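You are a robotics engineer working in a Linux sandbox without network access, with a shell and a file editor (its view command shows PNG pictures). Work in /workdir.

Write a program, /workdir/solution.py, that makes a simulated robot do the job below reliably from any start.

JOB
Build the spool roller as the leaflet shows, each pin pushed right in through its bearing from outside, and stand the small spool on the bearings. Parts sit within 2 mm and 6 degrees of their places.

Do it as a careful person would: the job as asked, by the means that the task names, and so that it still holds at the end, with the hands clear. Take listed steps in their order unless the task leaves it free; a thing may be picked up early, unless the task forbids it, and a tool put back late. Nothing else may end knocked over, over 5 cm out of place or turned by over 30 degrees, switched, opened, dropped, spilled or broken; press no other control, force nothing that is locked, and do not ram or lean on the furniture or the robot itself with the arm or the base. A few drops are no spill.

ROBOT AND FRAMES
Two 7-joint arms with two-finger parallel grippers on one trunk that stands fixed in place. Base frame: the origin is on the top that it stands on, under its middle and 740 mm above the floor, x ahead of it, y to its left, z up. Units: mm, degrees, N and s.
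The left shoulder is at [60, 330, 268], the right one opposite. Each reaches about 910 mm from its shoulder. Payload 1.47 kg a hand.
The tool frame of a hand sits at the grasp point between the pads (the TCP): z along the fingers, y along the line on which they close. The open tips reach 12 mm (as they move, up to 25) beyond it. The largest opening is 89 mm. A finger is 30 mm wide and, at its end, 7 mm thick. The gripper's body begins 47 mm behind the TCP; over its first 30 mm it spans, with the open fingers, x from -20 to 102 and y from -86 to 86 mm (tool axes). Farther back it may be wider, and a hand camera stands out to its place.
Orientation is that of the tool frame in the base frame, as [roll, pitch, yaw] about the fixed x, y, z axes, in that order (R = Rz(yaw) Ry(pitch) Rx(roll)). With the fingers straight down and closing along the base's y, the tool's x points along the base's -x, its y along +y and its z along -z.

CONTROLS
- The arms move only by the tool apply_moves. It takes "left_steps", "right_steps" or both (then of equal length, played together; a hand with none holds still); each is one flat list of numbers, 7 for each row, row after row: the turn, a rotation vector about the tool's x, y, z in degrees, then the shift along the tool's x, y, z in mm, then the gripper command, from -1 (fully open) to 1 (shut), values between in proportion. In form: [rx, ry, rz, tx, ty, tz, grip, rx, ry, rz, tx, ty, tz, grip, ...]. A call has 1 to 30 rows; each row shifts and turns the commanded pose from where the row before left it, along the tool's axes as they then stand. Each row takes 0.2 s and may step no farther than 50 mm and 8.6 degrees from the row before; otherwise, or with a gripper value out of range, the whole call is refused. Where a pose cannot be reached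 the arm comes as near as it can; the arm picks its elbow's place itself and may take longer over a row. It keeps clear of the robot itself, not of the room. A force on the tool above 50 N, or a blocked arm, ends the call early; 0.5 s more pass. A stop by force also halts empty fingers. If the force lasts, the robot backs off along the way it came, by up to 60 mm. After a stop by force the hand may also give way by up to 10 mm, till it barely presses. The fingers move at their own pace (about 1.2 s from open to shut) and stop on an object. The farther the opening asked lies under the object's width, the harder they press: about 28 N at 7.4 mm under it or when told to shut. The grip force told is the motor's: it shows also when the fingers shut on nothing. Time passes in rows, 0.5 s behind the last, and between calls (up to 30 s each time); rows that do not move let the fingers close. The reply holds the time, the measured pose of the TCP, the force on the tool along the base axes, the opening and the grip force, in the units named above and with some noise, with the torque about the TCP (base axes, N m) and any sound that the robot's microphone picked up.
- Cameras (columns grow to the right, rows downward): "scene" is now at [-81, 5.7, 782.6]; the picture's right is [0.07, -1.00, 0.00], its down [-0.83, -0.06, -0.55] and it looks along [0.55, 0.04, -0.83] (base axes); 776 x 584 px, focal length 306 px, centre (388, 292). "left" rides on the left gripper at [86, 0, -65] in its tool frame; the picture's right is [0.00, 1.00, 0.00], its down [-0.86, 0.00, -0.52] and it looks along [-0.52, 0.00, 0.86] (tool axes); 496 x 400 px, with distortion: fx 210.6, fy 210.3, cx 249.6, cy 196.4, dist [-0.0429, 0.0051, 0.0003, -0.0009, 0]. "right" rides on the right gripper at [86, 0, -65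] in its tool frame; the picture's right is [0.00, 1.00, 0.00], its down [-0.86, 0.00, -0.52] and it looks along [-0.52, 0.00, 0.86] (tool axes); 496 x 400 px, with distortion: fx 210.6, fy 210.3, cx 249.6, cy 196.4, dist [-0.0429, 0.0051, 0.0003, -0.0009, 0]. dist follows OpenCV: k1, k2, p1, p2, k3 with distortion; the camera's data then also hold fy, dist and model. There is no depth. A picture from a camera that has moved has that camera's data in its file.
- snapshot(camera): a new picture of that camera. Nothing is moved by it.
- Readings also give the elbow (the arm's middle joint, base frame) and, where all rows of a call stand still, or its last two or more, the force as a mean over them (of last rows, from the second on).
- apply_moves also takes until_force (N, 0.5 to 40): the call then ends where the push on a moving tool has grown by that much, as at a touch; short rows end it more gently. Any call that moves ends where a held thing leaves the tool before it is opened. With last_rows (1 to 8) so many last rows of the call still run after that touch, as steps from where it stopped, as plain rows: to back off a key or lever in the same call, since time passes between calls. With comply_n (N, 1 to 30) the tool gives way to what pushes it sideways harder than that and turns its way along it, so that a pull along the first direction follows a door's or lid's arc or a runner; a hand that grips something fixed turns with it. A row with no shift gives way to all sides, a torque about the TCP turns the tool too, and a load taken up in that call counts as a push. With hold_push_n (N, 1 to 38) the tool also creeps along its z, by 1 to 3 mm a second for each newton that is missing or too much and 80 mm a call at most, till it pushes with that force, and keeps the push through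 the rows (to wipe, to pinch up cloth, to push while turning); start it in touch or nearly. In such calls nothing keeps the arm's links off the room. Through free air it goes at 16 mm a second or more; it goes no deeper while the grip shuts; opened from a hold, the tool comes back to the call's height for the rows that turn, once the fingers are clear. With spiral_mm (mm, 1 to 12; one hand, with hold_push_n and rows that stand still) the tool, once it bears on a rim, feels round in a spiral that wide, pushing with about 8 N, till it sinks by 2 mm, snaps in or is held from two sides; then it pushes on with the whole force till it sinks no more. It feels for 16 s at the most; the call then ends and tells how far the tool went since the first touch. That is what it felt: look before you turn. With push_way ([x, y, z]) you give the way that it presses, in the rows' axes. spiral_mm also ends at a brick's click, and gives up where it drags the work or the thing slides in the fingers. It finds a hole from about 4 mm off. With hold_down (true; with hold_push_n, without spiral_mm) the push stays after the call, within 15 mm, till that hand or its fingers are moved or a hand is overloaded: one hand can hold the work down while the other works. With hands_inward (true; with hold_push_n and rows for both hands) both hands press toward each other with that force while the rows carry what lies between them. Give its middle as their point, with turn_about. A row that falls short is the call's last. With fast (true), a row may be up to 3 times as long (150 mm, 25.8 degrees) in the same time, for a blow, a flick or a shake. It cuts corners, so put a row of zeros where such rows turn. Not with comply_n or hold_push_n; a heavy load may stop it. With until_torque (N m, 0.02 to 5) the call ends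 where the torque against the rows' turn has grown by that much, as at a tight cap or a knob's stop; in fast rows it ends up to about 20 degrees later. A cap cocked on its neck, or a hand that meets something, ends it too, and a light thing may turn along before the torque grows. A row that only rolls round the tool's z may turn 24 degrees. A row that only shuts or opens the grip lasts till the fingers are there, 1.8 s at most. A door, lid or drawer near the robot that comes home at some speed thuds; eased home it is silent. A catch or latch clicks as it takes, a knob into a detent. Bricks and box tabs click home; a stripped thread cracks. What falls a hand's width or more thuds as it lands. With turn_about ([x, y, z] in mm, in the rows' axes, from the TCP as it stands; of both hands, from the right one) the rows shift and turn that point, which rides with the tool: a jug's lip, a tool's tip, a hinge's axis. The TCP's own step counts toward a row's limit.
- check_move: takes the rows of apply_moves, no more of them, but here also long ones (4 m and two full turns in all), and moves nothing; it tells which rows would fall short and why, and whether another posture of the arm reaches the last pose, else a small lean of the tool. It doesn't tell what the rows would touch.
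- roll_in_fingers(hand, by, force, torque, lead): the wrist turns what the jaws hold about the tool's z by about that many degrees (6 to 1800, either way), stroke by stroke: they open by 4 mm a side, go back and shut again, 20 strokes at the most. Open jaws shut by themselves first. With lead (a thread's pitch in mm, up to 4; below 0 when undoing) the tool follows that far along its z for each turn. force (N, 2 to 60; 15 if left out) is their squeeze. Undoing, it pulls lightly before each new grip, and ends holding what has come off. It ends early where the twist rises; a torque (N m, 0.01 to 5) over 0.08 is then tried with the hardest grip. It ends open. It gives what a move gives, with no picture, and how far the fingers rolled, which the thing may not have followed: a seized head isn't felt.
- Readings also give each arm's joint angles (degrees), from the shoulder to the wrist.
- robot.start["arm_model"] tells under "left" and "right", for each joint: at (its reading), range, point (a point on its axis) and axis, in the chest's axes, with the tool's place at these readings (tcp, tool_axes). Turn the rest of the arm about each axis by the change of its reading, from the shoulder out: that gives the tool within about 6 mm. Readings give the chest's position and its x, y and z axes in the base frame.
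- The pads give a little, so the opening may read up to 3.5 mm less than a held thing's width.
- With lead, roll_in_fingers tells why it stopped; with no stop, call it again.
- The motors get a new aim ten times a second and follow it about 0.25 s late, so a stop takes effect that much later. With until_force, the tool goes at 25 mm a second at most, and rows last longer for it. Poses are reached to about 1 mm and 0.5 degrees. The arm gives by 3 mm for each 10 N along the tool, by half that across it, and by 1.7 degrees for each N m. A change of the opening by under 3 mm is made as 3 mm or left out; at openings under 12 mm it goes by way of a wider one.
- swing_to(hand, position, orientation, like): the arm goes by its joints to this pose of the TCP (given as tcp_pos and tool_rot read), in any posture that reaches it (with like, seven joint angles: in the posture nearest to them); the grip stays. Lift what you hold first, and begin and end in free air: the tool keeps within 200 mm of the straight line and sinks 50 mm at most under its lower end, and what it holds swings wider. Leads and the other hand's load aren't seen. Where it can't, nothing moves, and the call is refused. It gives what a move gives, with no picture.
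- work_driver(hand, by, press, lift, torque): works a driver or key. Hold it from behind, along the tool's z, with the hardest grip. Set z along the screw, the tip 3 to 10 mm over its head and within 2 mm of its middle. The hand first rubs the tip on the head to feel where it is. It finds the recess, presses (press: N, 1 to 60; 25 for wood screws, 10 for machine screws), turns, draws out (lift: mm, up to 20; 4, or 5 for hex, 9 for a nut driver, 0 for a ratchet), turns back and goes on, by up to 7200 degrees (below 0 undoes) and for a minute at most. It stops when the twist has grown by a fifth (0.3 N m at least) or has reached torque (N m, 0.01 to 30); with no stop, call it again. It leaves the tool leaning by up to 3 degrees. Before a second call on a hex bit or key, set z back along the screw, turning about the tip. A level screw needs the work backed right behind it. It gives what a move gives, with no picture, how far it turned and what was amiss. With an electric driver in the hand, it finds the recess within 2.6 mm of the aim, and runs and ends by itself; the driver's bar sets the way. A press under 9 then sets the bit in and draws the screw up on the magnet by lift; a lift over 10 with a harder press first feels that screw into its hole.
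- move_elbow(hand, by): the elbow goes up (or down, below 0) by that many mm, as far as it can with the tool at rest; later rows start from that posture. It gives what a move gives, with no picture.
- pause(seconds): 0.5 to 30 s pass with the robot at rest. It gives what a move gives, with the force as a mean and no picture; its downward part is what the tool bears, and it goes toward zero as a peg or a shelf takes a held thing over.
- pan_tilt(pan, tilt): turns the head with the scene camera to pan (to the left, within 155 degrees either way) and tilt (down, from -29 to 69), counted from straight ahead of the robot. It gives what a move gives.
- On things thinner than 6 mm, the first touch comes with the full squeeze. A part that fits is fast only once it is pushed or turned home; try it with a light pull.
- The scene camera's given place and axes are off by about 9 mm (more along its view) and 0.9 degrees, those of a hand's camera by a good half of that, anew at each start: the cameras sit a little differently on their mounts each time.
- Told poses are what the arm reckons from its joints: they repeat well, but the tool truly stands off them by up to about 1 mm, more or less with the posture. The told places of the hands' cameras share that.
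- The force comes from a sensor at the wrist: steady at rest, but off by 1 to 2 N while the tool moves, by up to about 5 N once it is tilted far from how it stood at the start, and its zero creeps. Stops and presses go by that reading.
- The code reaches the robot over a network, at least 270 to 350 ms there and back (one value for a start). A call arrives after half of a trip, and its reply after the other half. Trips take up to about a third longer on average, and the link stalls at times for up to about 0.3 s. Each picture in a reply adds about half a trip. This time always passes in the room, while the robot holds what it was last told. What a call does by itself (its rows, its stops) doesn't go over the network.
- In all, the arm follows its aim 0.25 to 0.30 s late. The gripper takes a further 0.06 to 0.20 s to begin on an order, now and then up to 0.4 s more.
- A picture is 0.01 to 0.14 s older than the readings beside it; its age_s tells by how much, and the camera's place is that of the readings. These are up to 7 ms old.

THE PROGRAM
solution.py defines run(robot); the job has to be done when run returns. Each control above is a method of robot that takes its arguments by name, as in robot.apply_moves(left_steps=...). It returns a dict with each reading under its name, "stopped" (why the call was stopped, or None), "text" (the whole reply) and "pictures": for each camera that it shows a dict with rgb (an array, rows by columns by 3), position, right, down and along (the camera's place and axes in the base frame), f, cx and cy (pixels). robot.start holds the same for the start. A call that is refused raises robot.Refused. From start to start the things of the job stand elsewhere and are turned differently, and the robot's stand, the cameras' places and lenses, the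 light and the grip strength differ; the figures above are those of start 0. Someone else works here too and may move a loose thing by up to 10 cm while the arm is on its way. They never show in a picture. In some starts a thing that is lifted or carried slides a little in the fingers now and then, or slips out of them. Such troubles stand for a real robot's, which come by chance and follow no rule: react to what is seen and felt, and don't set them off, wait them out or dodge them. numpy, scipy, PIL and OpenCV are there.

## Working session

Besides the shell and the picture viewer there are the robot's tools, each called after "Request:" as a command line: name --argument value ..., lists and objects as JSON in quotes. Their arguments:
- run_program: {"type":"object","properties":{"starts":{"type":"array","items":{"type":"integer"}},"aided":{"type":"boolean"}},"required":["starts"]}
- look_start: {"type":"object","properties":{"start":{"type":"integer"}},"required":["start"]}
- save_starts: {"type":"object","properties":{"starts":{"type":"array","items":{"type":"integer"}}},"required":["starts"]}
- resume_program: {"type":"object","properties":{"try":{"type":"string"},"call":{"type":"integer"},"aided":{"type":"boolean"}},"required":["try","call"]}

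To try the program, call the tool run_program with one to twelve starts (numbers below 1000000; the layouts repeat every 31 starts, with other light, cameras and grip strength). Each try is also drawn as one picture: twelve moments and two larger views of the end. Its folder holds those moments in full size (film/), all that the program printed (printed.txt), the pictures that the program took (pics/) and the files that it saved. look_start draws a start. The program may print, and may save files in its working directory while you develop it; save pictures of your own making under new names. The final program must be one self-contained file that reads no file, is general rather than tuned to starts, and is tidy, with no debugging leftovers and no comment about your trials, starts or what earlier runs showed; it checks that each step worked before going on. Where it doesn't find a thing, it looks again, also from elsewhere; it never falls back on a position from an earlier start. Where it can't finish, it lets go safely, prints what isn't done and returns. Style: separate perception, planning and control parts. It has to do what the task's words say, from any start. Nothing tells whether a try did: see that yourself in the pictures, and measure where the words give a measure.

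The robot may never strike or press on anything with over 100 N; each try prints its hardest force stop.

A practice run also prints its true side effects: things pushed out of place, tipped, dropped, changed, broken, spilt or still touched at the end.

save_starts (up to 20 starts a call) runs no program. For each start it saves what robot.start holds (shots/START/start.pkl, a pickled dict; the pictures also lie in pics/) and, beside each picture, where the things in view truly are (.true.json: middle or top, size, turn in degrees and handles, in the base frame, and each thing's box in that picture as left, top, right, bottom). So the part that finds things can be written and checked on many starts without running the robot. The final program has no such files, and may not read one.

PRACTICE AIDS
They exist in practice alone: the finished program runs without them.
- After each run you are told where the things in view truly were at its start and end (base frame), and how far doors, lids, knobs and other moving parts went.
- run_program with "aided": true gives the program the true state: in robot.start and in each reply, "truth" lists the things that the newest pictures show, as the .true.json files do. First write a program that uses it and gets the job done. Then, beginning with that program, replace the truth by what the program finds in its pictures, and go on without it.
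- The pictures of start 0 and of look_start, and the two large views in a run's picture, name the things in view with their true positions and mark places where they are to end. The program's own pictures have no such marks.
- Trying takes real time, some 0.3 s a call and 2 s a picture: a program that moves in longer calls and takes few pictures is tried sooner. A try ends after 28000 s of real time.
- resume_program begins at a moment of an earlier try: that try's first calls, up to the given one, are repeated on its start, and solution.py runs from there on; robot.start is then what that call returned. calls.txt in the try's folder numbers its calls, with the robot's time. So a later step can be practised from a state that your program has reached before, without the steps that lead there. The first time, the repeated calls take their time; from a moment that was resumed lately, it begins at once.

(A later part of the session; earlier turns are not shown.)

```bash
cd /workdir && cat src/e_plan.py
```

```text
# ======================================================================================
# Planning: postures and routes
# ======================================================================================

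ELBOWS = np.array([0, 45, -45, 90, -90, 150, -150])
AMPLE_ROOM = 30.0
# A way through free air: the lifts at its start and its end, the joints above its end, and the room that it has.
Route = namedtuple('Route', 'up down joints room')


class Block:
    """An obstacle: a box, or a drum about its y axis."""

    def __init__(self, pose, half, drum=False):
        self.inverse, self.half, self.drum = inv(pose), np.array(half, float), drum

    def distance(self, points):
        x, y, z = np.moveaxis(abs(moved(self.inverse, points)), -1, 0)
        local = np.stack([np.hypot(x, z), y, 0 * z] if self.drum else [x, y, z], -1)
        return norm(np.maximum(local - self.half, 0), axis=-1)


class Balls:
    """An obstacle made of balls: the other arm."""

    def __init__(self, centres, radii):
        self.centres, self.radii = centres, radii

    def distance(self, points):
        return (norm(points[..., None, :] - self.centres, axis=-1) - self.radii).min(-1)


def column(x, y, radius, height):
    return Block(shift(x, y) @ turn('x', 90), (radius, height, 0), drum=True)


def is_spool(load):
    return load is not None and load[0] is SPOOL


def hand_balls(opening, load=None):
    """Balls (x, y, z, radius) that wrap a hand and its load, in its tool frame."""
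    fingers = [(0, side * (opening / 2 + out), z, radius) for side in (-1, 1)
               for out, z, radius in ((3, 8, 17), (10, -20, 21))]
    links = [(0, side * (opening / 4 + 40), -55, 25) for side in (-1, 1)]
    body = [(0, -18, -85, 38), (0, 18, -85, 38), (0, 0, -120, 45), (0, 0, -160, 45), (0, 0, -205, 48),
            (0, 0, -247, 52)]
    camera = [(80, 0, -70, 32), (50, 0, -105, 32)]
    held = [] if load is None else [(*load[1][:3, 3], SPOOL_RADIUS + 3 if is_spool(load) else SHAFT_LENGTH)]
    return np.array(fingers + links + body + camera + held, float)


class Chain:
    """An arm's kinematics; all methods work on many postures at once."""

    def __init__(self, start, side):
        model = start['arm_model'][side]
        chest = frame(start['chest position'], np.array(start['chest axes']).T)
        self.outward = 1 if side == 'left' else -1
        self.zero, self.limits = np.array(model['at']), np.array(model['range'])
        self.points, self.axes = moved(chest, model['point']), unit(np.array(model['axis']) @ chest[:3, :3].T)
        self.tool = chest @ frame(model['tcp'], Rotation.from_matrix(np.array(model['tool_axes']).T).as_matrix())
        self.pedestal = column(*self.points[0, :2], 63, self.points[0, 2] + 30)

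    def forward(self, joints):
        """The tool's poses, and each joint's point and axis."""
        angles, link, points, axes = np.radians(joints - self.zero), np.eye(4)[None], [], []
        for point, axis, angle in zip(self.points, self.axes, angles.T[:, :, None, None]):
            cross, step = np.cross(np.eye(3), axis), np.tile(np.eye(4), (len(joints), 1, 1))
            step[:, :3, :3] += np.sin(angle) * cross + (1 - np.cos(angle)) * (cross @ cross)
            step[:, :3, 3] = point - step[:, :3, :3] @ point
            link = link @ step
            points.append(link[:, :3, :3] @ point + link[:, :3, 3])
            axes.append(link[:, :3, :3] @ axis)
        return link @ self.tool, np.stack(points, 1), np.stack(axes, 1)

    def solve(self, goals, joints, elbows=None):
        """Postures for the goals near the given ones, nan for none; elbows sets how far out the elbow stands."""
        joints, lever = np.array(joints, float), 200.0
        outward = unit(np.cross((0, 0, self.outward), goals[:, :3, 3] - self.points[0]))
        for _ in range(18):
            tool, points, axes = self.forward(joints)
            spin = np.cross(tool[:, :3, :3], goals[:, :3, :3], axis=1).sum(2) / 2
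            error = np.c_[goals[:, :3, 3] - tool[:, :3, 3], lever * spin]
            slopes = np.dstack([np.cross(axes, tool[:, None, :3, 3] - points), lever * axes])
            if elbows is not None:
                sideways = (np.cross(axes, points[:, 3:4] - points) * outward[:, None]).sum(2) * (np.arange(7) < 3)
                error = np.c_[error, elbows - ((points[:, 3] - points[:, 0]) * outward).sum(1)]
                slopes = np.dstack([slopes, sideways])
            step = np.linalg.solve(slopes @ slopes.swapaxes(1, 2) + 50 * np.eye(7), slopes @ error[..., None])[..., 0]
            joints += np.degrees(step * np.minimum(1, 0.35 / (abs(step).max(1, keepdims=True) + 1e-9)))
        return np.where(norm(error[:, :6], axis=1, keepdims=True) < 1, joints, np.nan)

    def postures(self, goals, elbows):
        """Elbow-up postures for the goals."""
        way = goals[:, :3, 3] - self.points[0]
        azimuth = np.degrees(np.arctan2(way[:, 1], way[:, 0]))
        roll = np.degrees(np.arctan2(goals[:, 1, 0], goals[:, 0, 0])) - azimuth
        seeds, swivels = np.tile([0.0, 0, 0, 120, 0, 60, 0], (len(goals), 1)), 50 * np.tanh(elbows / 60)
        seeds[:, 0], seeds[:, 1] = -self.outward * azimuth - swivels, 10 + abs(elbows) / 5
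        seeds[:, 2], seeds[:, 6] = swivels, self.outward * roll
        return wrap(self.solve(goals, seeds, elbows) - self.limits.mean(1)) + self.limits.mean(1)

    def balls(self, joints, hand):
        """Centres and radii of the balls that wrap the arm; those of the hand come first."""
        tool, points, axes = self.forward(joints)
        shoulder, elbow, wrist = points[:, 0], points[:, 3], points[:, 5]
        upward, inward = unit(points[:, 2] - shoulder), -self.outward * axes[:, 1]
        upper = ((0, 77, 62), (50, 80, 61), (100, 70, 60), (150, 35, 58), (200, 0, 55))
        limb = [(shoulder + along * upward + aside * inward, radius) for along, aside, radius in upper]
        limb += [(elbow + share * (wrist - elbow), 70 - 15 * share) for share in np.linspace(0, 1, 5)]
        centres = hand[:, :3] @ tool[:, :3, :3].swapaxes(1, 2) + tool[:, None, :3, 3]
        return (np.concatenate([centres, np.stack([centre for centre, _ in limb], 1)], 1),
                np.r_[hand[:, 3], [radius for _, radius in limb]])

    def room(self, joints, hand, blocks, leaving=False):
        """How far postures keep from obstacles, the table, the arm's pedestal, the joints' limits and the full stretch.

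        When leaving the first posture, a part of the limb that comes no nearer than it is there has room enough."""
        centres, radii = self.balls(joints, hand)
        gaps = np.array([block.distance(centres) - radii for block in blocks])
        if leaving:
            limb = gaps[..., len(hand):]
            limb[limb > limb[:, :1] - 2] = AMPLE_ROOM
        own = (self.pedestal.distance(centres) - radii)[:, :len(hand)].min(1)
        height = (centres[..., 2] - radii)[:, len(hand):].min(1) - TAB_TOP
        limits = 2.5 * np.minimum(joints - self.limits[:, 0], self.limits[:, 1] - joints).min(1)
        shoulder, elbow, wrist = self.forward(joints)[1].swapaxes(0, 1)[[0, 3, 5]]
        slack = norm(elbow - shoulder, axis=1) + norm(wrist - elbow, axis=1) - norm(wrist - shoulder, axis=1)
        return np.nan_to_num(np.min([gaps.min((0, 2)), height, own, limits, slack], 0), nan=-1000)

    def rate(self, paths, hand, blocks):
        """For each path of tool poses and each place of the elbow: the merit, and the postures along it."""
        goals, elbows = np.repeat(paths, len(ELBOWS), 0).swapaxes(0, 1), np.tile(ELBOWS, len(paths))
        postures = [self.postures(goals[0], elbows)]
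        for goal in goals[1:]:
            postures.append(self.solve(goal, postures[-1]))
        room = np.min([self.room(joints, hand, blocks) for joints in postures], 0)
        merits = np.minimum(room, AMPLE_ROOM) - abs(elbows) / 30 - np.nan_to_num(postures[0][:, 2] / 45) ** 2
        return merits.reshape(len(paths), -1), np.stack(postures, 1).reshape(len(paths), len(ELBOWS), -1, 7)

    def route(self, start, end, hand, blocks):
        """The best way from one posture to another: straight up, over by the joints, straight down."""
        lifts = np.array([0, 40, 90, 150, 220, 300])
        above = [self.solve(np.array([shift(z=lift) @ self.forward(joints[None])[0][0] for lift in lifts]),
                            np.tile(joints, (len(lifts), 1))) for joints in (start, end)]
        routes = []
        for (up, first), (down, last) in itertools.product(zip(lifts, above[0]), zip(lifts, above[1])):
            room = self.room(np.linspace(first, last, 24), hand, blocks, leaving=True).min()
            routes.append(Route(up, down, last, min(room, AMPLE_ROOM)))
        return max(routes, key=lambda route: (route.room > 0, route.room - (route.up + route.down) / 60))


# ======================================================================================
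# Planning: where the hands and the base go
# ======================================================================================

def corner_grip(lean):
    """A hand that leans about the line on which it closes, with the lower corner of its pads at the origin."""
    return turn('y', lean) @ FINGERS_DOWN @ shift(-np.sign(lean) * FINGER_HALF_WIDTH, 0, -PAD_REACH)


# The tool's pose in the frame of the thing that it grips.
BASE_GRIP, BASE_GRIP_WIDTH = shift(z=42) @ FINGERS_DOWN, 62.0
BEARING_GRIP = shift(z=26.5) @ FINGERS_DOWN
PIN_GRIP = upright(-17, 0, 180, 19.4) @ FINGERS_DOWN
SPOOL_GRIP = shift(z=47) @ FINGERS_DOWN
# One finger in the hub and one on the rim: takes the spool when it has fallen over.
HUB_GRIP, HUB_GRIP_WIDTH = shift(0, 19, 45) @ turn('x', 90), 49.0
# Across a bearing's rim with the corners of the pads: takes it when it lies flat, and still lets it into a fork.
RIM_GRIP = shift(0, -2.3, -1) @ turn('x', -90) @ turn('z', 90) @ corner_grip(-68)
FINGER_PLAYS = (8, 4)    # how much wider than a stray part the fingers open
SEARCH_OPENING = 60.0
# The edge of the shut finger tips that does the pressing, in the tool frame.
PRESS_EDGE = shift(-FINGER_HALF_WIDTH, 0, 24.7)
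PRESS_LEAN, BACKING_LEAN = 15, 22
# At its work pose the base has its y side +1 toward the left arm and -1 toward the right one.
OWN_SIDE = {'left': 1, 'right': -1}
BASE_SWEEP, STIFF_LEVER, PARK_HEIGHT = 84.0, 520.0, 340.0
MAST = column(-10, 0, 40, 800)


def both_ways(tool):
    return [tool, tool @ turn('z', 180)]


def view_pose(target, yaw, height):
    """A tool pose from which the hand's camera has a place on the table well in view."""
    return upright(*target[:2], yaw, height) @ shift(-30) @ FINGERS_DOWN


def slant_view(target, yaw):
    """A tool pose from which the hand's camera looks slantwise at a place on the table, from near by."""
    return upright(*target[:2], yaw, 85) @ shift(20) @ FINGERS_DOWN


def press_pose(base, fork, distance, lean):
    """Shut fingers on a fork's axle line, that far outside its face, with the hand leaning outward."""
    edge = base @ pin_seat(fork) @ shift(-distance)
    return edge @ turn('z', 180) @ turn('y', lean) @ FINGERS_DOWN @ inv(PRESS_EDGE)


# A way to take a thing: its pose, the tool's pose in it, its width there, and whether it can be fitted like that.
Hold = namedtuple('Hold', 'place grip width fits cost', defaults=(True, 0.0))


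def clearing_holds(place, stations, width):
    """Holds from above, with the pads' ends or corners, across those stations of a part whose y axis lies level."""
    grips = [(shift(x, 0, z) @ FINGERS_DOWN, abs(x) / 6 + 1.5 * z) for x in (0, 7, -7, 12, -12) for z in (0, 4)]
    grips = [(grip @ shift(z=-PAD_REACH), cost) for grip, cost in grips]
    grips += [(corner_grip(lean), 2) for lean in (20, -20, 40, -40)]
    levelled = [upright(*at[:2, 3], heading(at @ turn('z', 90)) - 90, at[2, 3] - 2.3)
                for at in stations if abs(at[2, 1]) < 0.2]
    return [Hold(place, inv(place) @ at @ grip, width, False, cost) for at in levelled for grip, cost in grips]


def bearing_holds(pose):
    spun = [pose @ turn('y', spin) for spin in range(0, 360, 15)]
    grips = [(shift(x, 0, z) @ BEARING_GRIP, BEARING_WIDTH, abs(x) / 3 + z)
             for x, z in ((0, 0), (7, 0), (-7, 0), (0, 2.5))] + [(RIM_GRIP, 2 * BEARING_RADIUS, 3)]
    holds = [Hold(place, grip, width, True, cost)
             for at in spun for place in both_ways(at) for grip, width, cost in grips]
    return holds + clearing_holds(pose, [at @ turn('z', 90) for at in spun], 2 * BEARING_RADIUS)


def pin_holds(pose):
    holds = [Hold(pose, shift(x, 0, z) @ PIN_GRIP, HEAD_WIDTH, True, abs(x) / 2 + z)
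             for x in (0, 6, -3) for z in (0, 2.5)]
    on_head, on_shaft = (clearing_holds(pose, [pose @ shift(x) @ turn('x', roll) for roll in range(0, 360, 30)], width)
                         for x, width in ((-HEAD_LENGTH / 2, HEAD_WIDTH), (10, SHAFT_WIDTH)))
    head, pads = Block(pose @ shift(-HEAD_LENGTH / 2), (7, 7.5, 7.5)), finger_shape(SHAFT_WIDTH).wire(14)
    return holds + on_head + [hold for hold in on_shaft if head.distance(moved(hold.place @ hold.grip, pads)).min() > 1]


def hub_holds(pose):
    return [Hold(face @ turn('y', spin), grip, HUB_GRIP_WIDTH, False)
            for face in both_ways(pose) for spin in range(0, 360, 20) for grip in both_ways(HUB_GRIP)]


def laid_down(tool, load):
    """The tool's pose that sets its load down at the origin: the spool upright, a pin not steep, else as it lay."""
    shape, held = load
    if shape is SPOOL:
        return spool_stance(90) @ inv(held)
    rise = np.degrees(np.arcsin((tool @ held)[2, 0])) if shape is PIN else 0.0
    if abs(rise) > 25:
        tool = max((tool @ turn('y', lean) for lean in (45, -45)),
                   key=lambda leaned: leaned[2, 0] * 0.01 - abs((leaned @ held)[2, 0]))
    lowest = min(shape.lowest(tool @ held), finger_shape(HEAD_WIDTH).lowest(tool) - 0.5)
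    return shift(*-(tool @ held)[:2, 3], -lowest) @ tool


class Planner:
    """Chooses postures and places that keep clear of what is on the bench."""

    def __init__(self, start, bench):
        self.chains, self.bench = {side: Chain(start, side) for side in OWN_SIDE}, bench

    def obstacles(self, spool=True):
        """The tall things; the spool is left out for the hand that takes it."""
        bench, blocks = self.bench, [MAST]
        if bench.leaflet is not None:
            blocks.append(Block(bench.leaflet @ shift(0, -20.4, 132) @ turn('x', 60.8), (210, 151, 3)))
            blocks.append(Block(bench.leaflet @ shift(0, 65, 115) @ turn('x', 104), (142, 119, 3)))
        if bench.spool is not None and spool:
            blocks.append(Block(bench.spool, (SPOOL_RADIUS, SPOOL_WIDTH / 2, 0), drum=True))
        return blocks

    def rate(self, side, paths, opening, load=None, among=None):
        """Merits and postures for each path and each place of the elbow."""
        blocks = self.obstacles(not is_spool(load)) if among is None else among
        return self.chains[side].rate(paths, hand_balls(opening, load), blocks)

    def best_side(self, paths, opening, sides=('right', 'left'), among=None):
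        """The arm that suits any of these paths best, the first one preferred, and its merit."""
        merits = [self.rate(side, paths, opening, among=among)[0].max() for side in sides]
        best = int(np.argmax(merits - 12 * np.arange(len(sides))))
        return sides[best], merits[best]

    def body(self, side, postures, opening, load):
        """An arm in all these postures, as an obstacle."""
        centres, radii = self.chains[side].balls(postures, hand_balls(opening, load))
        return Balls(centres.reshape(-1, 3), np.tile(radii, len(postures)))

    def room(self, side, joints, opening, load, block):
        return self.chains[side].room(joints[None], hand_balls(opening, load), [block])[0]

    def route(self, side, start, end, opening, load, shunned=()):
        """The way over the low things, and round the tall ones and any more obstacles."""
        blocks = [*self.obstacles(not is_spool(load)), Block(np.eye(4), (2000, 2000, TAB_TOP)), *shunned]
        return self.chains[side].route(start, end, hand_balls(opening, load), blocks)

    def clutter(self):
        """The low things that may stand in the fingers' way: the floors, and what rises from them."""
        bench = self.bench
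        tray, base = bench.tray, bench.base
        walls = [Block(tray @ shift(y=side * 98), (130, 2, TRAY_RIM)) for side in (-1, 1)]
        walls += [Block(tray @ shift(side * 128), (2, 100, TRAY_RIM)) for side in (-1, 1)]
        walls += [Block(tray @ pocket @ shift(z=-13.3), (14.5, 7, 10)) for pocket in POCKETS]
        walls += [Block(tray @ rest @ shift(14, 0, -7.5), (2.5, 5, 4)) for rest in RESTS]
        walls += [Block(base @ shift(x * FORK_X, y * SLOT_Y), (13, 12, CHEEK_TOP)) for x, y in FORKS]
        walls += [Block(base @ shift(y=side * 27.8), (12, 3.3, TAB_TOP)) for side in (-1, 1)]
        walls += [Block(pose, (BEARING_RADIUS, BEARING_WIDTH / 2, 0), drum=True) for pose in bench.placed(BEARINGS)]
        walls += [Block(pose @ shift(x), half) for pose in bench.placed(PINS)
                  for x, half in ((-7, (7, 7.5, 7.5)), (12, (12, 4, 4)))]
        return [Block(pose, half) for pose, *half in bench.floors()], walls

    def rate_holds(self, holds, play, fumbled):
        """Those holds that have room for fingers opened by so much more than the part, as (score, hold) pairs."""
        floors, walls = self.clutter()
        fingers = {width: np.vstack([gripper_screen(opening, 0).wire(14) for opening in (width, width + play)])
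                   for width in {hold.width for hold in holds}}
        rated = []
        for hold in holds:
            tool, body = hold.place @ hold.grip, hand_balls(hold.width + play)[4:]
            lean = np.degrees(np.arccos(np.clip(-tool[2, 2], -1, 1)))
            if lean > 70:
                continue
            points, centres = moved(tool, fingers[hold.width]), moved(tool, body[:, :3])
            room = min(3, *(5 * floor.distance(points).min() for floor in floors),
                       *(wall.distance(points).min() for wall in walls),
                       *((wall.distance(centres) - body[:, 3]).min() for wall in walls))
            misses = sum(apart(tool, other) < 5 and norm(rotation_vector(inv(tool) @ other)) < 20 for other in fumbled)
            if room > 0.3:
                rated.append((4 * room + 20 * (hold.fits and room > 1.2) - hold.cost - lean / 15 - 15 * misses, hold))
        return rated

    def pick_hold(self, holds, bonuses, fumbled, among=None):
        """The arm, the hold and the opening that suit a stray part best, or None; each arm has its bonus."""
        choices = []
        for play in FINGER_PLAYS:
            rated = self.rate_holds(holds, play, fumbled)
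            paths = [[shift(z=height) @ hold.place @ hold.grip for height in (50, 0)] for _, hold in rated]
            for side, bonus in bonuses.items() if rated else ():
                merits = self.rate(side, paths, max(30, holds[0].width + play), among=among)[0].max(1)
                choices += [(score + min(merit, 12) + bonus + 2 * play, side, hold, hold.width + play)
                            for (score, hold), merit in zip(rated, merits) if merit > 0]
        best = max(choices, key=lambda choice: choice[0], default=None)
        LOG('holds', len(choices), *((best[0], best[1], best[2].grip, *best[2][2:], best[3]) if best else ()))
        return best and best[1:]

    def pick_stroke(self, shape, pose):
        """The tool's poses at both ends of a stroke of the shut fingers that pushes a part into the open; or None."""
        floors, walls = self.clutter()
        ground, *_, level = self.bench.floor_at(pose[:3, 3])
        top, tips, strokes = -shape.lowest(turn('x', 180) @ pose), gripper_screen(0, 0).wire(10), []
        for yaw in heading(ground) + np.arange(0, 360, 45):
            way = upright(*pose[:2, 3], yaw)
            course = moved(way, [(x, 0, pose[2, 3]) for x in range(0, 41, 4)])
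            gaps = np.min([wall.distance(course) for wall in walls], 0)
            behind = -shape.lowest(turn('y', -90) @ inv(way) @ pose)
            for aside, z, (spin, half) in itertools.product(range(-3, 4), np.linspace(level + 1.5, top - 3, 7),
                                                            ((0, 15), (90, 7)) if gaps.min() > 3 else ()):
                tools = [way @ upright(x - behind - half, aside, spin, z + tip_reach(0)) @ FINGERS_DOWN
                         for x in range(-4, 41, 11)]
                points = np.vstack([moved(tool, tips) for tool in tools])
                room = min(block.distance(points).min() for block in floors + walls)
                if room > 0.6:
                    strokes.append((4 * min(room, 2) + min(gaps[-1], 25) / 2 - z / 2 - abs(aside) / 2, tools[::4]))
        LOG('strokes', len(strokes))
        return max(strokes, key=lambda stroke: stroke[0])[1] if strokes else None

    def lookouts(self, near):
        """Places from which to search the table, those near a given one first."""
        grid = np.array([(x, y, 0.0) for x in range(150, 800, 150) for y in range(-600, 601, 150)])
        grid = grid[self.bench.inside_table(grid) > 70]
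        return [near, near, *sorted(grid, key=lambda place: norm((place - near)[:2]))]

    def places_to_lay(self, side, tool, load):
        """Tool poses that lay a part taken at this pose where it has room and can be taken anew, the best first."""
        grid = np.array([(x, y, 0.0) for x in range(200, 720, 35) for y in range(-560, 561, 35)])
        grid = grid[abs(norm((grid - self.chains[side].points[0])[:, :2], axis=1) - 470) < 230]
        from_base, from_old = norm(grid - self.bench.base[:3, 3], axis=1), norm(grid - tool[:3, 3], axis=1)
        scores = np.minimum(np.min([self.free_floor(grid), from_base - BASE_SWEEP - 20, from_old], 0), 70)
        scores -= from_base / 20
        spots = list(itertools.product(np.argsort(-scores)[:40], range(0, 360, 45)))
        places, laid = [upright(*grid[k, :2], yaw) for k, yaw in spots], laid_down(tool, load)
        if load[0] is PIN:
            anew, arms = upright(0, 0, heading(laid @ load[1]), HEAD_WIDTH / 2) @ PIN_GRIP, np.min
        elif load[0] is BEARING:
            anew, arms = shift(z=BEARING_WIDTH / 2) @ turn('x', 90) @ RIM_GRIP, np.max
        else:
            anew, arms = spool_stance(90) @ SPOOL_GRIP, np.max
        paths, among = [[place @ anew] for place in places], self.obstacles(not is_spool(load))
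        taking = arms([self.rate(arm, paths, 30, among=among)[0].max(1) for arm in OWN_SIDE], 0)
        laying = self.rate(side, [[place @ laid] for place in places], 30, load)[0].max(1)
        order = np.argsort(-scores[[k for k, _ in spots]] - np.clip(taking, -40, 15) - np.minimum(laying, 15))
        return [places[k] @ laid for k in order[:15]]

    def pick_pin(self, pins, needed):
        """The arm and the pin's index that go best together; arms whose side needs a pin come first."""
        paths = [[shift(z=height) @ pin @ PIN_GRIP for height in (65, 0)] for pin in pins.values()]
        merits = {side: self.rate(side, paths, 30)[0].max(1) for side in OWN_SIDE}
        choices = [(min(merits[side][k], 15) + 10 * (side in needed) + 2 * (side == 'right')
                    - np.clip(merits[other][k], 0, 15) / 10, side, index)
                   for side, other in itertools.permutations(OWN_SIDE) for k, index in enumerate(pins)]
        return max(choices)[1:]

    def free_floor(self, places):
        """How far places on the table lie from the trays, the leaflet's foot and the table's edge."""
        bench = self.bench
        flats = ((bench.leaflet, (210, 97, 200)), (bench.tray, (130, 100, 200)), (bench.spool_tray, (100, 80, 200)))
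        gaps = [Block(pose, half).distance(places) for pose, half in flats if pose is not None]
        return np.min(gaps + [bench.inside_table(places)], 0)

    def rate_work_poses(self, bases):
        """How much room both hands have to set and press the pins, and the base to be turned round.

        An arm presses the more weakly, the farther from its shoulder the pins' lines pass; that counts against it."""
        merits, levers = [self.free_floor(np.array(bases)[:, :3, 3]) - BASE_SWEEP + 10], []
        for side, y in OWN_SIDE.items():
            levers.append(FORK_X - (inv(bases) @ np.r_[self.chains[side].points[0], 1])[:, 0])
            for x in (-1, 1):
                paths = [[shift(z=height) @ press_pose(base, (x, y), 28, PRESS_LEAN) for height in (50, 0)]
                         + [base @ pin_seat((x, y)) @ shift(-32) @ PIN_GRIP] for base in bases]
                merits.append(self.rate(side, paths, 15)[0].max(1))
        return np.min(merits, 0) - np.maximum(np.max(levers, 0) - STIFF_LEVER, 0) / 6

    def work_pose(self, base):
        """The nearest good place to build the roller, with the pins' axes running from arm to arm."""
        steps = [(x, y) for x, y in itertools.product(range(-60, 61, 30), range(-75, 76, 25)) if np.hypot(x, y) < 80]
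        poses = [upright(base[0, 3] + x, base[1, 3] + y, yaw) for x, y in steps for yaw in range(-45, 46, 15)]
        merits = self.rate_work_poses(poses)
        costs = np.array([apart(pose, base) / 12 + abs(heading(pose)) / 10 for pose in poses])
        best = int(np.argmax(merits - costs))
        return poses[best], merits[best]

    def finger_views(self, side):
        """Tool poses in which a hand's camera sees the fingers against the table or a tray, away from the spool."""
        bench = self.bench
        grid = np.array([(x, OWN_SIDE[side] * y, 0.0) for x in range(400, 641, 40) for y in range(-100, 401, 50)])
        scores = np.min([bench.inside_table(grid), Block(bench.leaflet, (210, 97, 0)).distance(grid),
                         norm(grid - bench.spool[:3, 3], axis=1) - 130], 0)
        return [upright(*grid[k, :2], yaw, 130) @ shift(60) @ turn('y', -45) @ FINGERS_DOWN
                for k, yaw in zip(np.argsort(-scores), OWN_SIDE[side] * np.array([-30, 0, -60, -15, -45, 15, -75, 30]))]

    def park_poses(self, side, shunned=()):
        """Places high up where a hand leaves the base and the scene camera's view free, and what to keep from."""
        poses = [shift(x, OWN_SIDE[side] * y, PARK_HEIGHT + z) @ FINGERS_DOWN
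                 for z in (0, 80) for y in (380, 300, 460) for x in (440, 540)]
        blocks = [*self.obstacles(), *shunned]
        if self.bench.base is not None:
            blocks.append(column(*self.bench.base[:2, 3], 150, 480))
        merits = self.rate(side, [[pose] for pose in poses], FULL_OPENING, among=blocks)[0].max(1)
        return [pose for pose, merit in zip(poses, merits) if merit > merits.max() - 8], blocks
```

```bash
cd /workdir && cat src/f_control.py
```

```text
# ======================================================================================
# Control
# ======================================================================================

MOST_GIVE = 1.3    # mm for each N; a hand farther off its aim than this explains has been given a new aim


class Setback(Exception):
    """A step went wrong in a way that another try may mend."""


class Refusal(Setback):
    """The robot turned a call down; nothing moved."""


class NoWay(Setback):
    """An arm can't get to where it is wanted."""


class Stuck(Exception):
    """The job can't be finished."""


class Link:
    """The robot's controls, and its latest readings."""

    def __init__(self, robot):
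        self.robot, self.reply = robot, robot.start

    def call(self, control, **arguments):
        """Works a control; gives why it was stopped, or None."""
        try:
            self.reply = getattr(self.robot, control)(**arguments)
        except self.robot.Refused as refusal:
            raise Refusal(f'{control} was refused: {refusal}') from None
        return self.reply['stopped']

    def snapshot(self, camera):
        self.call('pause', seconds=0.5)
        return self.robot.snapshot(camera=camera)['pictures'][camera]


class Arm:
    """One arm with its gripper and camera; it moves to poses given in the base frame."""

    def __init__(self, link, side):
        self.link, self.side = link, side
        self.aim, self.grip = self.pose, self.grip_for(self.opening)
        self.mount = None       # the camera's pose in the tool frame, once it has been measured
        self.load = None        # the held thing's shape, and its pose in the tool frame
        self.taken_at = None    # the tool's pose where it last took a thing
        self.makeshift = False  # whether that thing has to be put down and taken anew before it can be fitted

    def reading(self, name):
        return np.array(self.link.reply[f'{self.side}_{name}'], float)

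    @property
    def pose(self):
        turned = Rotation.from_euler('xyz', self.reading('tool_rot'), degrees=True)
        return frame(self.reading('tcp_pos'), turned.as_matrix())

    @property
    def joints(self):
        return self.reading('joint angles')

    @property
    def opening(self):
        return float(self.reading('opening'))

    @property
    def lost_load(self):
        return self.load is not None and self.opening < 3

    def check_load(self):
        if self.lost_load:
            raise Setback(f'the {self.side} hand has lost what it held')

    @staticmethod
    def grip_for(opening):
        return float(np.interp(opening, (0, 14.8, 21.9, 44.9, 66.8, 88.7), (1, 0.66, 0.5, 0, -0.5, -1)))

    def rows(self, goal, count):
        """The flat list of rows that leads straight from the aim to a pose."""
        way, swing = goal[:3, 3] - self.aim[:3, 3], rotation_vector(inv(self.aim) @ goal)
        stations = [shift(*way * share) @ self.aim @ twist(np.r_[0, 0, 0, swing * share])
                    for share in np.linspace(0, 1, count + 1)]
        return [float(value) for a, b in zip(stations, stations[1:])
                for value in (*swing / count, *(inv(a) @ b)[:3, 3], self.grip)]

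    def move(self, goal, step=30.0, until_force=None):
        """Goes straight to a pose, a step each row; tells whether it got there without a touch."""
        start, way = self.aim, goal[:3, 3] - self.aim[:3, 3]
        count = int(np.clip(np.ceil(max(norm(way) / step, norm(rotation_vector(inv(start) @ goal)) / 7)), 1, 30))
        options = {} if until_force is None else {'until_force': until_force}
        stopped = self.link.call('apply_moves', **{f'{self.side}_steps': self.rows(goal, count)}, **options)
        self.aim = goal
        if stopped and until_force and 'on the row' in stopped:
            self.aim = shift(*way * ((self.pose - goal)[:3, 3] @ way) / max(way @ way, 1e-9)) @ goal
        elif stopped or apart(self.pose, goal) > 5 + (until_force or 0):
            self.aim = self.pose
            raise Setback(f'the {self.side} hand did not get there: {stopped or "out of reach"}')
        self.check_load()
        return not stopped

    def steer(self, goal, **options):
        """A move that makes up for how far the tool now stands off its aim."""
        return self.move(goal @ inv(self.pose) @ self.aim, **options)

    def lift(self, height, **options):
        return self.move(shift(z=height) @ self.aim, **options)

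    def swing(self, goal, joints):
        """Goes by the joints to a pose, in the posture nearest to the given one."""
        angles = Rotation.from_matrix(goal[:3, :3]).as_euler('xyz', degrees=True)
        stopped = self.link.call('swing_to', hand=self.side, position=goal[:3, 3].tolist(),
                                 orientation=angles.tolist(), like=joints.tolist())
        self.aim = goal
        if stopped or apart(self.pose, goal) > 5:
            self.aim = self.pose
            raise Setback(f'the {self.side} arm did not swing through: {stopped or "out of reach"}')
        self.check_load()

    def set_opening(self, opening):
        if abs(self.grip_for(opening) - self.grip) > 1e-3:
            self.grip = self.grip_for(opening)
            self.link.call('apply_moves', **{f'{self.side}_steps': self.rows(self.aim, 1)})

    def release(self, opening):
        self.load, self.makeshift = None, False
        self.set_opening(opening)

    def look(self):
        data = self.link.snapshot(self.side)
        return Picture(data, self.pose, self.opening, CAMERA_MOUNT if self.mount is None else self.mount, self.load)


def move_together(goals, count):
    """Moves both arms at once and lets them settle so that the forces read true; tells whether they got there."""
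    steps = {}
    for arm, goal in goals.items():
        steps[f'{arm.side}_steps'] = arm.rows(goal, count) + 2 * ([0.0] * 6 + [arm.grip])
        arm.aim = goal
    stopped = arm.link.call('apply_moves', **steps)
    for arm in goals:
        if stopped or apart(arm.pose, arm.aim) > 4 + MOST_GIVE * norm(arm.reading('ft_force')):
            arm.aim = arm.pose
    return not stopped


class Pilot:
    """Takes the arms through free air, in the postures and by the routes that the planner finds."""

    def __init__(self, link, planner):
        self.planner = planner
        self.arms = {side: Arm(link, side) for side in OWN_SIDE}
        self.parked = set()

    def other(self, arm):
        return self.arms['left' if arm.side == 'right' else 'right']

    def busy_first(self):
        """Both sides, that of an arm at work first."""
        return sorted(('right', 'left'), key=lambda side: self.arms[side] in self.parked)

    def travel(self, arm, goal, joints):
        """Goes to a pose in a given posture; tells whether there was a way."""
        other = self.other(arm)
        route = self.planner.route(arm.side, arm.joints, joints, arm.opening, arm.load,
                                   [self.planner.body(other.side, other.joints[None], other.opening, other.load)])
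        LOG('route', arm.side, goal, joints, np.array(route[:2]), 'room', route.room)
        if route.room <= 0:
            return False
        self.parked.discard(arm)
        if route.up:
            arm.lift(route.up)
        try:
            arm.swing(shift(z=route.down) @ goal, route.joints)
        except Refusal:
            return False
        if route.down:
            arm.move(goal)
        return True

    def go(self, arm, paths, opening, among=None):
        """Goes to the start of the path that suits the arm best, the earlier ones preferred; gives its index."""
        merits, postures = self.planner.rate(arm.side, paths, opening, arm.load, among)
        costs = abs(postures[:, :, 0] - arm.joints)[..., :3].max(2) / 60 + np.arange(len(paths))[:, None] - merits
        choices = sorted(zip(*np.nonzero(merits > -3)), key=lambda choice: costs[choice])[:10]
        for choice in choices:
            costs[choice] -= self.planner.route(arm.side, arm.joints, postures[choice][0], arm.opening, arm.load).room
        for path, elbow in sorted(choices, key=lambda choice: costs[choice]):
            LOG('go', merits[path, elbow], choices.index((path, elbow)))
            self.make_way(self.other(arm), self.planner.body(arm.side, postures[path, elbow], opening, arm.load))
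            if self.travel(arm, paths[path][0], postures[path, elbow, 0]):
                return int(path)
        raise NoWay(f'the {arm.side} arm finds no way to where it is needed')

    def make_way(self, arm, body):
        """Parks a parked arm anew where the other one would come too near it."""
        if arm in self.parked and self.planner.room(arm.side, arm.joints, arm.opening, arm.load, body) < 20:
            self.parked.discard(arm)
            self.park(arm, [body])

    def park(self, arm, shunned=()):
        if arm not in self.parked:
            poses, blocks = self.planner.park_poses(arm.side, shunned)
            self.go(arm, [[pose] for pose in poses], FULL_OPENING, blocks)
            self.parked.add(arm)

    def calibrate(self, arm):
        """Measures where a hand's camera sits, from views of its fingers against different parts of the table."""
        self.alone(arm).set_opening(FULL_OPENING)
        pictures, views = [], [[pose] for pose in self.planner.finger_views(arm.side)]
        while arm.mount is None:
            if not views:
                raise Setback(f'the {arm.side} camera does not show the fingers well')
            del views[self.go(arm, views, FULL_OPENING)]
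            pictures.append(arm.look())
            arm.mount = camera_mount(pictures)

    def alone(self, arm):
        """Gets the other arm out of this one's way."""
        self.park(self.other(arm))
        return arm
```

```bash
cd /workdir && sed -n 560,620p runs/051_start2/log.txt | cut -c1-200; echo; grep -n "(-1, 1)" runs/051_start2/log.txt | head -40; cat runs/051_start2/printed.txt | tail -30
```

```text
   [p68] standout (1, -1) 0.25 0.47 [-0.14  0.  ]
   [p68] standout (1, 1) 1.00 0.45 [-1.3  0. ]
   [p68] standout (1, 1) -1.00 0.61 [-1.01  0.  ]
   [p68] work pose 13.02 29.93 [499.06  40.68   0.     0.     0.     0.  ]
== move_base [[-2.3888541859500947]] t 903.8 call 493
   [p68] go 30.00 0
   [p68] route right [ 499.16   65.61   97.28 -179.86   -3.75    0.22] [42.04 31.14 -0.09 96.43  0.27 52.48 39.4 ] [ 0 40] room 30.00
   [p69] BASE_KIND 0.74 0.93 [497.93  65.37   0.51  -0.     0.13   2.44]
   [p69] grasp [-0.22 -0.04 -0.39 -0.    0.13  0.04] 62.00 [ 0.3 -0.3 -0.3]
== inspect [] t 934.4 call 508
   [p69] go 30.00 0
   [p69] route right [469.    40.75 115.   180.     0.16   0.  ] [ 42.2   22.69  -0.   106.47   0.    50.85  42.08] [40  0] room 30.00
   [p70] BASE_KIND 0.76 0.93 [499.09  41.08   0.04   0.     0.     0.09]
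   [p70] teal in slot (-1, -1) 0.00 1.00
   [p70] teal in slot (-1, 1) 0.00 1.00
   [p70] teal in slot (1, -1) 0.00 1.00
   [p70] teal in slot (1, 1) 0.00 1.00
   [p70] standout (-1, -1) -0.25 0.92 [-0.38  0.  ]
   [p70] standout (1, -1) 0.75 0.71 [-0.65  0.  ]
   [p70] standout (1, 1) 1.00 0.85 [-1.25  0.  ]
   [p70] go 30.00 0
   [p70] route right [ 529.09   41.13  115.      0.16 -180.     -0.  ] [  38.36   30.99   -0.03   93.52    0.02   55.49 -141.79] [0 0] room 30.00
   [p71] BASE_KIND 0.78 0.93 [499.65  40.73   0.27   0.06   0.14   0.19]
   [p71] teal in slot (-1, -1) 0.00 1.00
   [p71] teal in slot (-1, 1) 0.00 1.00
   [p71] teal in slot (1, -1) 0.00 1.00
   [p71] teal in slot (1, 1) 0.00 1.00
   [p71] teal in slot (-1, -1) 0.00 1.00
   [p71] teal in slot (-1, 1) 0.00 1.00
   [p71] teal in slot (1, -1) 0.00 1.00
   [p71] teal in slot (1, 1) 0.00 1.00
   [p71] standout (-1, -1) -0.75 0.92 [0.05 0.  ]
   [p71] standout (1, -1) 0.25 0.52 [-0.51  0.  ]
   [p71] standout (1, 1) 1.50 0.53 [-1.5  0. ]
   [p71] standout (-1, -1) -0.50 0.84 [-0.01  0.  ]
   [p71] standout (1, -1) 0.50 0.61 [-0.35  0.  ]
   [p71] standout (1, 1) 1.25 0.52 [-1.18  0.  ]
== fetch_pin [['left']] t 946.5 call 515
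   [p71] go 30.00 0
   [p71] route right [ 467.75 -225.76  200.    179.25   16.46    0.  ] [ 14.29  -7.41   0.05 129.87   0.01  57.55   3.83] [0 0] room 30.00
   [p72] TRAY_KIND 0.95 0.97 [ 458.12 -227.76    0.57    0.15    0.25  100.52]
   [p72] pocket 0.63
   [p72] pocket 0.64
   [p72] pocket 0.65
   [p72] pocket 0.64
   [p72] racked pin 0.00 0.15 [-0.12  3.28  0.    0.    0.   -6.29]
   [p72] racked pin 0.00 0.10 [-1.37  3.46  0.    0.    0.   -5.38]
   [p72] racked pin 0.00 0.08 [-0.02 -2.45  0.    0.    0.   -5.59]
   [p72] racked pin 0.00 0.08 [ 0.48 -2.1   0.    0.    0.   -6.15]
== fetch_stray [['left']] t 953.5 call 518
== find_stray [] t 953.5 call 518
   [p72] go 30.00 0
   [p72] route right [513.03  90.31 150.   180.     0.     0.  ] [42.86 32.66  0.   84.83 -0.   62.51 42.85] [0 0] room 30.00
   [p73] suspects [[  0.71 339.14 141.25  13.  ]]
   [p73] go 30.00 0
   [p73] route right [359.14 141.25  85.   180.     0.     0.  ] [ 57.6   26.47  -0.   106.16   0.    47.37  57.58] [ 0 40] room 30.00
   [p74] go 28.71 0
   [p74] route right [337.4  161.18  85.   121.61 132.71   0.  ] [ 60.55  27.44  -0.   104.62   0.    47.94 -34.47] [40 40] room 30.00
   [p75] go 30.00 0
   [p75] route right [ 345.98  122.46   85.    147.45 -103.24   -0.  ] [ 57.72  22.68  -0.02 112.09   0.01  45.24 127.67] [40 40] room 30.00
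   [p76] stray 0.79 0.80 [331.77 146.95   8.33  71.25   0.43]

32:   [p7] teal in slot (-1, 1) 1.00 1.00
46:   [p9] teal in slot (-1, 1) 1.00 1.00
76:   [p12] teal in slot (-1, 1) 1.00 1.00
79:== fit_bearing [(-1, 1)] t 123.7 call 63
106:   [p17] teal in slot (-1, 1) 0.00 1.00
135:   [p20] teal in slot (-1, 1) 0.00 1.00
142:   [p21] teal in slot (-1, 1) 0.00 1.00
146:   [p21] teal in slot (-1, 1) 0.00 1.00
177:   [p24] teal in slot (-1, 1) 0.00 1.00
184:   [p25] teal in slot (-1, 1) 0.00 1.00
188:   [p25] teal in slot (-1, 1) 0.00 1.00
272:   [p39] teal in slot (-1, 1) 0.00 1.00
302:   [p44] teal in slot (-1, 1) 0.00 1.00
349:   [p49] teal in slot (-1, 1) 0.00 1.00
399:   [p54] teal in slot (-1, 1) 0.00 1.00
422:== fit_pin [(-1, 1)] t 676.0 call 366
451:   [p60] teal in slot (-1, 1) 0.00 1.00
455:   [p60] standout (-1, 1) -0.50 0.56 [-0.69  0.  ]
505:   [p65] teal in slot (-1, 1) 0.00 1.00
509:   [p65] standout (-1, 1) 7.75 0.48 [-6.22  0.  ]
512:== press_again [(-1, 1)] t 836.7 call 460
542:   [p67] teal in slot (-1, 1) 0.00 1.00
552:   [p68] teal in slot (-1, 1) 0.00 1.00
556:   [p68] teal in slot (-1, 1) 0.00 1.00
574:   [p70] teal in slot (-1, 1) 0.00 1.00
584:   [p71] teal in slot (-1, 1) 0.00 1.00
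588:   [p71] teal in slot (-1, 1) 0.00 1.00
629:== fit_pin [(-1, 1)] t 1007.1 call 547
662:   [p80] teal in slot (-1, 1) 0.00 1.00
666:   [p80] standout (-1, 1) 0.00 0.88 [-0.26  0.  ]
[call 58] Setback injected drop above BEARING [459.  25. 101.]
[call 58] Setback: the right hand has lost what it held.
[call 106] Setback injected drop lift BEARING [ 414. -265.  102.]
[call 106] Setback: the right hand has lost what it held.
[call 129]    heard 129 heard: thud
[call 130] Setback injected drop mid BEARING [ 500. -151.  161.]
[call 130] Setback: the right hand has lost what it held.
[call 454]    stop 454 stopped in row 3 (right hand): the force on the tool passed its limit at 50 N (the readings are from after the stop); the commande
[call 485] Setback: the fingers are not on the pin.
```

```bash
cd /workdir && cat dev/v3.py; cat dev/s0.py; cat dev/view.py; cat dev/sl.sh
```

```text
exec(open('/workdir/dev/view.py').read())
ims=[]
for a in sys.argv[2:]:
    r,n=a.split(':')[:2]; d=pickle.load(open(f'/workdir/runs/{r}/p{int(n):03d}.pkl','rb'))
    im=d['data']['rgb'][...,::-1]
    if a.count(':')>1:
        x0,y0,x1,y1=map(int,a.split(':')[2].split(','));im=im[y0:y1,x0:x1]
    s=760/im.shape[1]*2/int(sys.argv[1])
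    ims.append(cv2.resize(im,None,fx=s,fy=s,interpolation=cv2.INTER_CUBIC))
mont(ims,int(sys.argv[1]))
exec(open('/workdir/dev/view.py').read())
def ldx(r,n):
    d=pickle.load(open(f'/workdir/runs/{r}/p{n:03d}.pkl','rb'))
    if d.get('load'): d['load']=(globals()[d['load'][0]],d['load'][1])
    return Picture(**d)
def cases(name,prefix='03[3-4]'):
    for r in sorted(glob.glob(f'/workdir/runs/{prefix}_*/shots.pkl')):
        r=r.split('/')[-2]; d=pickle.load(open(f'/workdir/runs/{r}/state.pkl','rb')); sh=pickle.load(open(f'/workdir/runs/{r}/shots.pkl','rb'))
        b=Bench(); vars(b).update(d['bench'])
        T=[t for t in d['truth'] if t['name'] in('skate bearing','axle pin')]
        for k,t in enumerate(T):
            ps=[ldx(r,n) for n,tag in sh if tag==k]
            if ps and name in t['name']: yield r,b,t,ps
def crop(p,c,items=(),h=30,sc=4):
    u=p.project(np.array([c],float))[0]
    return draw(p,items,sc,[max(u[0]-h,0),max(u[1]-h,0),u[0]+h,u[1]+h])
if __name__=='__main__' and len(sys.argv)>1 and sys.argv[0].endswith('s0.py'):
    ims=[]
    for r,b,t,ps in cases(sys.argv[1]):
        print(r,t['centre'],t['yaw'],t['tilt']); ims+=[crop(p,t['centre']) for p in ps]
    mont(ims,8)
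import glob,sys,pickle
for _f in sorted(glob.glob('/workdir/src/[a-z]_*.py')): exec(open(_f).read())
def LOG(*a): LAST[:]=a
LAST=[]
np.set_printoptions(precision=2,suppress=True,linewidth=170)
def six(T): return np.r_[T[:3,3],rotation_vector(T)].round(2)
def load(run,n,mount=None):
    d=pickle.load(open(glob.glob(f'/workdir/runs/{run:03d}_*')[0]+f'/p{n:03d}.pkl','rb'))
    if mount is not None: d['mount']=mount
    if d.get('load'): d['load']=(globals()[d['load'][0]],d['load'][1])
    return Picture(**d)
def draw(p,items=(),sc=3,box=None,gamma=1):
    im=(255*(p.rgb[...,::-1]/255.)**gamma).astype(np.uint8)
    im=cv2.resize(im,None,fx=sc,fy=sc,interpolation=cv2.INTER_CUBIC);al=[]
    for k,(shape,T) in enumerate(items):
        P,_=shape.edge_points((inv(T)@p.pose)[:3,3],1.0);uv=p.project(moved(T,P));al.append(uv)
        for q in (uv+.5)*sc-.5: cv2.circle(im,tuple(int(x) for x in q*16),11,[(0,0,255),(255,0,255),(255,0,0),(0,255,0)][k%4],-1,cv2.LINE_AA,4)
    if box is None and al:
        uv=np.vstack(al);box=[*np.maximum(uv.min(0)-8,0),*(uv.max(0)+8)]
    if box is None: return im
    x0,y0,x1,y1=[int(b*sc) for b in box]
    return im[y0:y1,x0:x1]
def mont(ims,cols,f='/workdir/pics/m.png'):
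    h=max(i.shape[0] for i in ims); w=max(i.shape[1] for i in ims)
    ims=[cv2.copyMakeBorder(i,0,h-i.shape[0],0,w-i.shape[1],0) for i in ims]
    while len(ims)%cols: ims.append(ims[0]*0)
    cv2.imwrite(f,np.vstack([np.hstack(ims[i:i+cols]) for i in range(0,len(ims),cols)]))
def ld(run,n):
    if glob.glob(f'/workdir/runs/{run}'): run=glob.escape(run)+'/.'
    d=pickle.load(open(glob.glob(f'/workdir/runs/{run}*')[0]+f'/p{n:03d}.pkl','rb'))
    if d.get('load'): d['load']=(globals()[d['load'][0]],d['load'][1])
    return Picture(**d)
grep -v "route\|KIND\|pocket\|racked\|teal in\|press \|standout\|suspects\|^ \[\|^== inspect\|^== recover\|^== fetch\|^== find\|mount\|closer\|leaflet\| base 0\| tray 0\|\] spool 0... \[\|held pin 0.\(0\|1\|2\). \[[ -]*0. *0. *-\?[01]" runs/$1/log.txt | sed 's/  */ /g; s/stray \([0-9.]* [0-9.]*\).*/stray \1/' | cut -c1-150
```

```bash
cd /workdir && sed -n 420,458p runs/051_start2/log.txt | cut -c1-160; python dev/v3.py 3 051_start2:60:150,60,350,260 051_start2:63 051_start2:64 051_start2:65:150,60,350,260 051_start2:66 051_start2:67:150,60,350,260
```

```text
   [p56] racked pin 0.98 0.87 [ 0.59 -0.09  0.    0.    0.   -0.84]
   [p56] grasp [-0.04 -0.54  0.   -0.2  -0.1   0.21] 14.80 [ 0.2  0.7 -0.2]
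== fit_pin [(-1, 1)] t 676.0 call 366
   [p56] go 30.00 0
   [p56] route left [456.87 120.44  95.27 123.82 130.52   0.  ] [ 27.86   7.57  -0.01 131.82   0.05  40.52 120.84] [40 40] room 27.40
   [p57] BASE_KIND 0.85 0.91 [501.37  40.47  -0.15   0.14   0.02   2.89]
   [p57] go 29.95 0
   [p57] route right [ 465.28  -37.96   92.95 -118.24  112.44   23.15] [ 40.16  12.75  -9.68 128.65  40.2   34.72  85.31] [ 0 40] room 30.00
   [p58] BASE_KIND 0.90 0.85 [501.24  39.89  -0.18  -0.03  -0.14   3.07]
   [p58] held pin 0.14 [ 0.    0.   -0.25  0.    9.    0.  ] -4.00
   [p58] pin in 0 0 23.19 [21.59  0.   -3.33  0.11  0.43 -0.15] [ 0.43  0.48 -0.2 ]
   [p59] BASE_KIND 0.88 0.82 [502.15  37.51  -0.07  -0.14  -0.36   3.65]
   [p59] held pin 0.06 [ 0.   0.  -2.5  0.  13.5  0. ] -8.10
   [p59] pin in 0 1.40 12.76 [12.26  0.48 -8.29 -0.14 -0.05  0.19] [0.55 0.56 1.8 ]
   [p59] press 0.98 18.64 [-39.5  67.3  26.6] [-41.  -45.6  25.6] [ 0.  1. -0.] [-0. -0. -0.]
   [p59] press 1.44 12.08 [-39.8  63.6  26.2] [-41.  -42.7  25.5] [0. 1. 0.] [-1. -1. -0.]
   [p59] press 1.04 6.64 [-40.   61.1  25.2] [-39.7 -39.9  26.8] [ 1.  1. -0.] [-0. -1.  0.]
   [p59] press 1.09 0.11 [-40.3  57.7  26.4] [-40.5 -36.7  25.8] [ 1.  1. -0.] [ 0. -0. -0.]
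   [p59] press 3.55 -2.41 [-39.7  56.3  26.3] [-39.5 -35.6  25.7] [1. 3. 1.] [-0. -3.  1.]
   [p59] press 9.00 -2.67 [-38.6  56.1  26. ] [-39.5 -35.4  25.8] [0. 8. 3.] [-1. -8.  0.]
   [p59] press 13.63 -2.79 [-38.6  56.1  26. ] [-39.4 -35.3  25.7] [ 1. 13.  3.] [ -3. -12.   2.]
   [p59] press 18.17 -2.95 [-38.7  56.   26. ] [-39.4 -35.3  25.7] [ 1. 18.  3.] [ -3. -17.   3.]
   [p59] press 21.75 -3.62 [-39.6  55.   26.3] [-38.8 -35.6  25.5] [ 1. 21.  3.] [ -3. -20.   2.]
   [p59] press 26.56 -3.76 [-39.4  54.9  26.2] [-38.6 -35.6  25.5] [-1. 26.  4.] [ -2. -25.   1.]
== inspect [] t 736.5 call 403
   [p59] go 24.61 0
   [p59] route left [540. 380. 340. 180.   0.   0.] [ 76.27  10.12 -88.8   97.45  10.21  82.45 -13.86] [0 0] room 30.00
   [p59] go 30.00 0
   [p59] route right [472.21  35.6  115.   179.91   5.73   0.  ] [ 41.57  22.5   -0.   106.74   0.    50.76  37.91] [40  0] room 30.00
   [p60] BASE_KIND 0.74 0.94 [502.34  45.82   0.16   0.06  -0.03   0.15]
   [p60] teal in slot (-1, -1) 0.00 1.00
   [p60] teal in slot (-1, 1) 0.00 1.00
   [p60] teal in slot (1, -1) 0.00 1.00
   [p60] teal in slot (1, 1) 0.00 1.00
   [p60] standout (-1, -1) -0.25 0.91 [-0.4  0. ]
   [p60] standout (-1, 1) -0.50 0.56 [-0.69  0.  ]
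   [p60] standout (1, -1) 0.00 0.78 [-0.4  0. ]
== fetch_pin [['left']] t 746.0 call 408
   [p60] go 30.00 0
```

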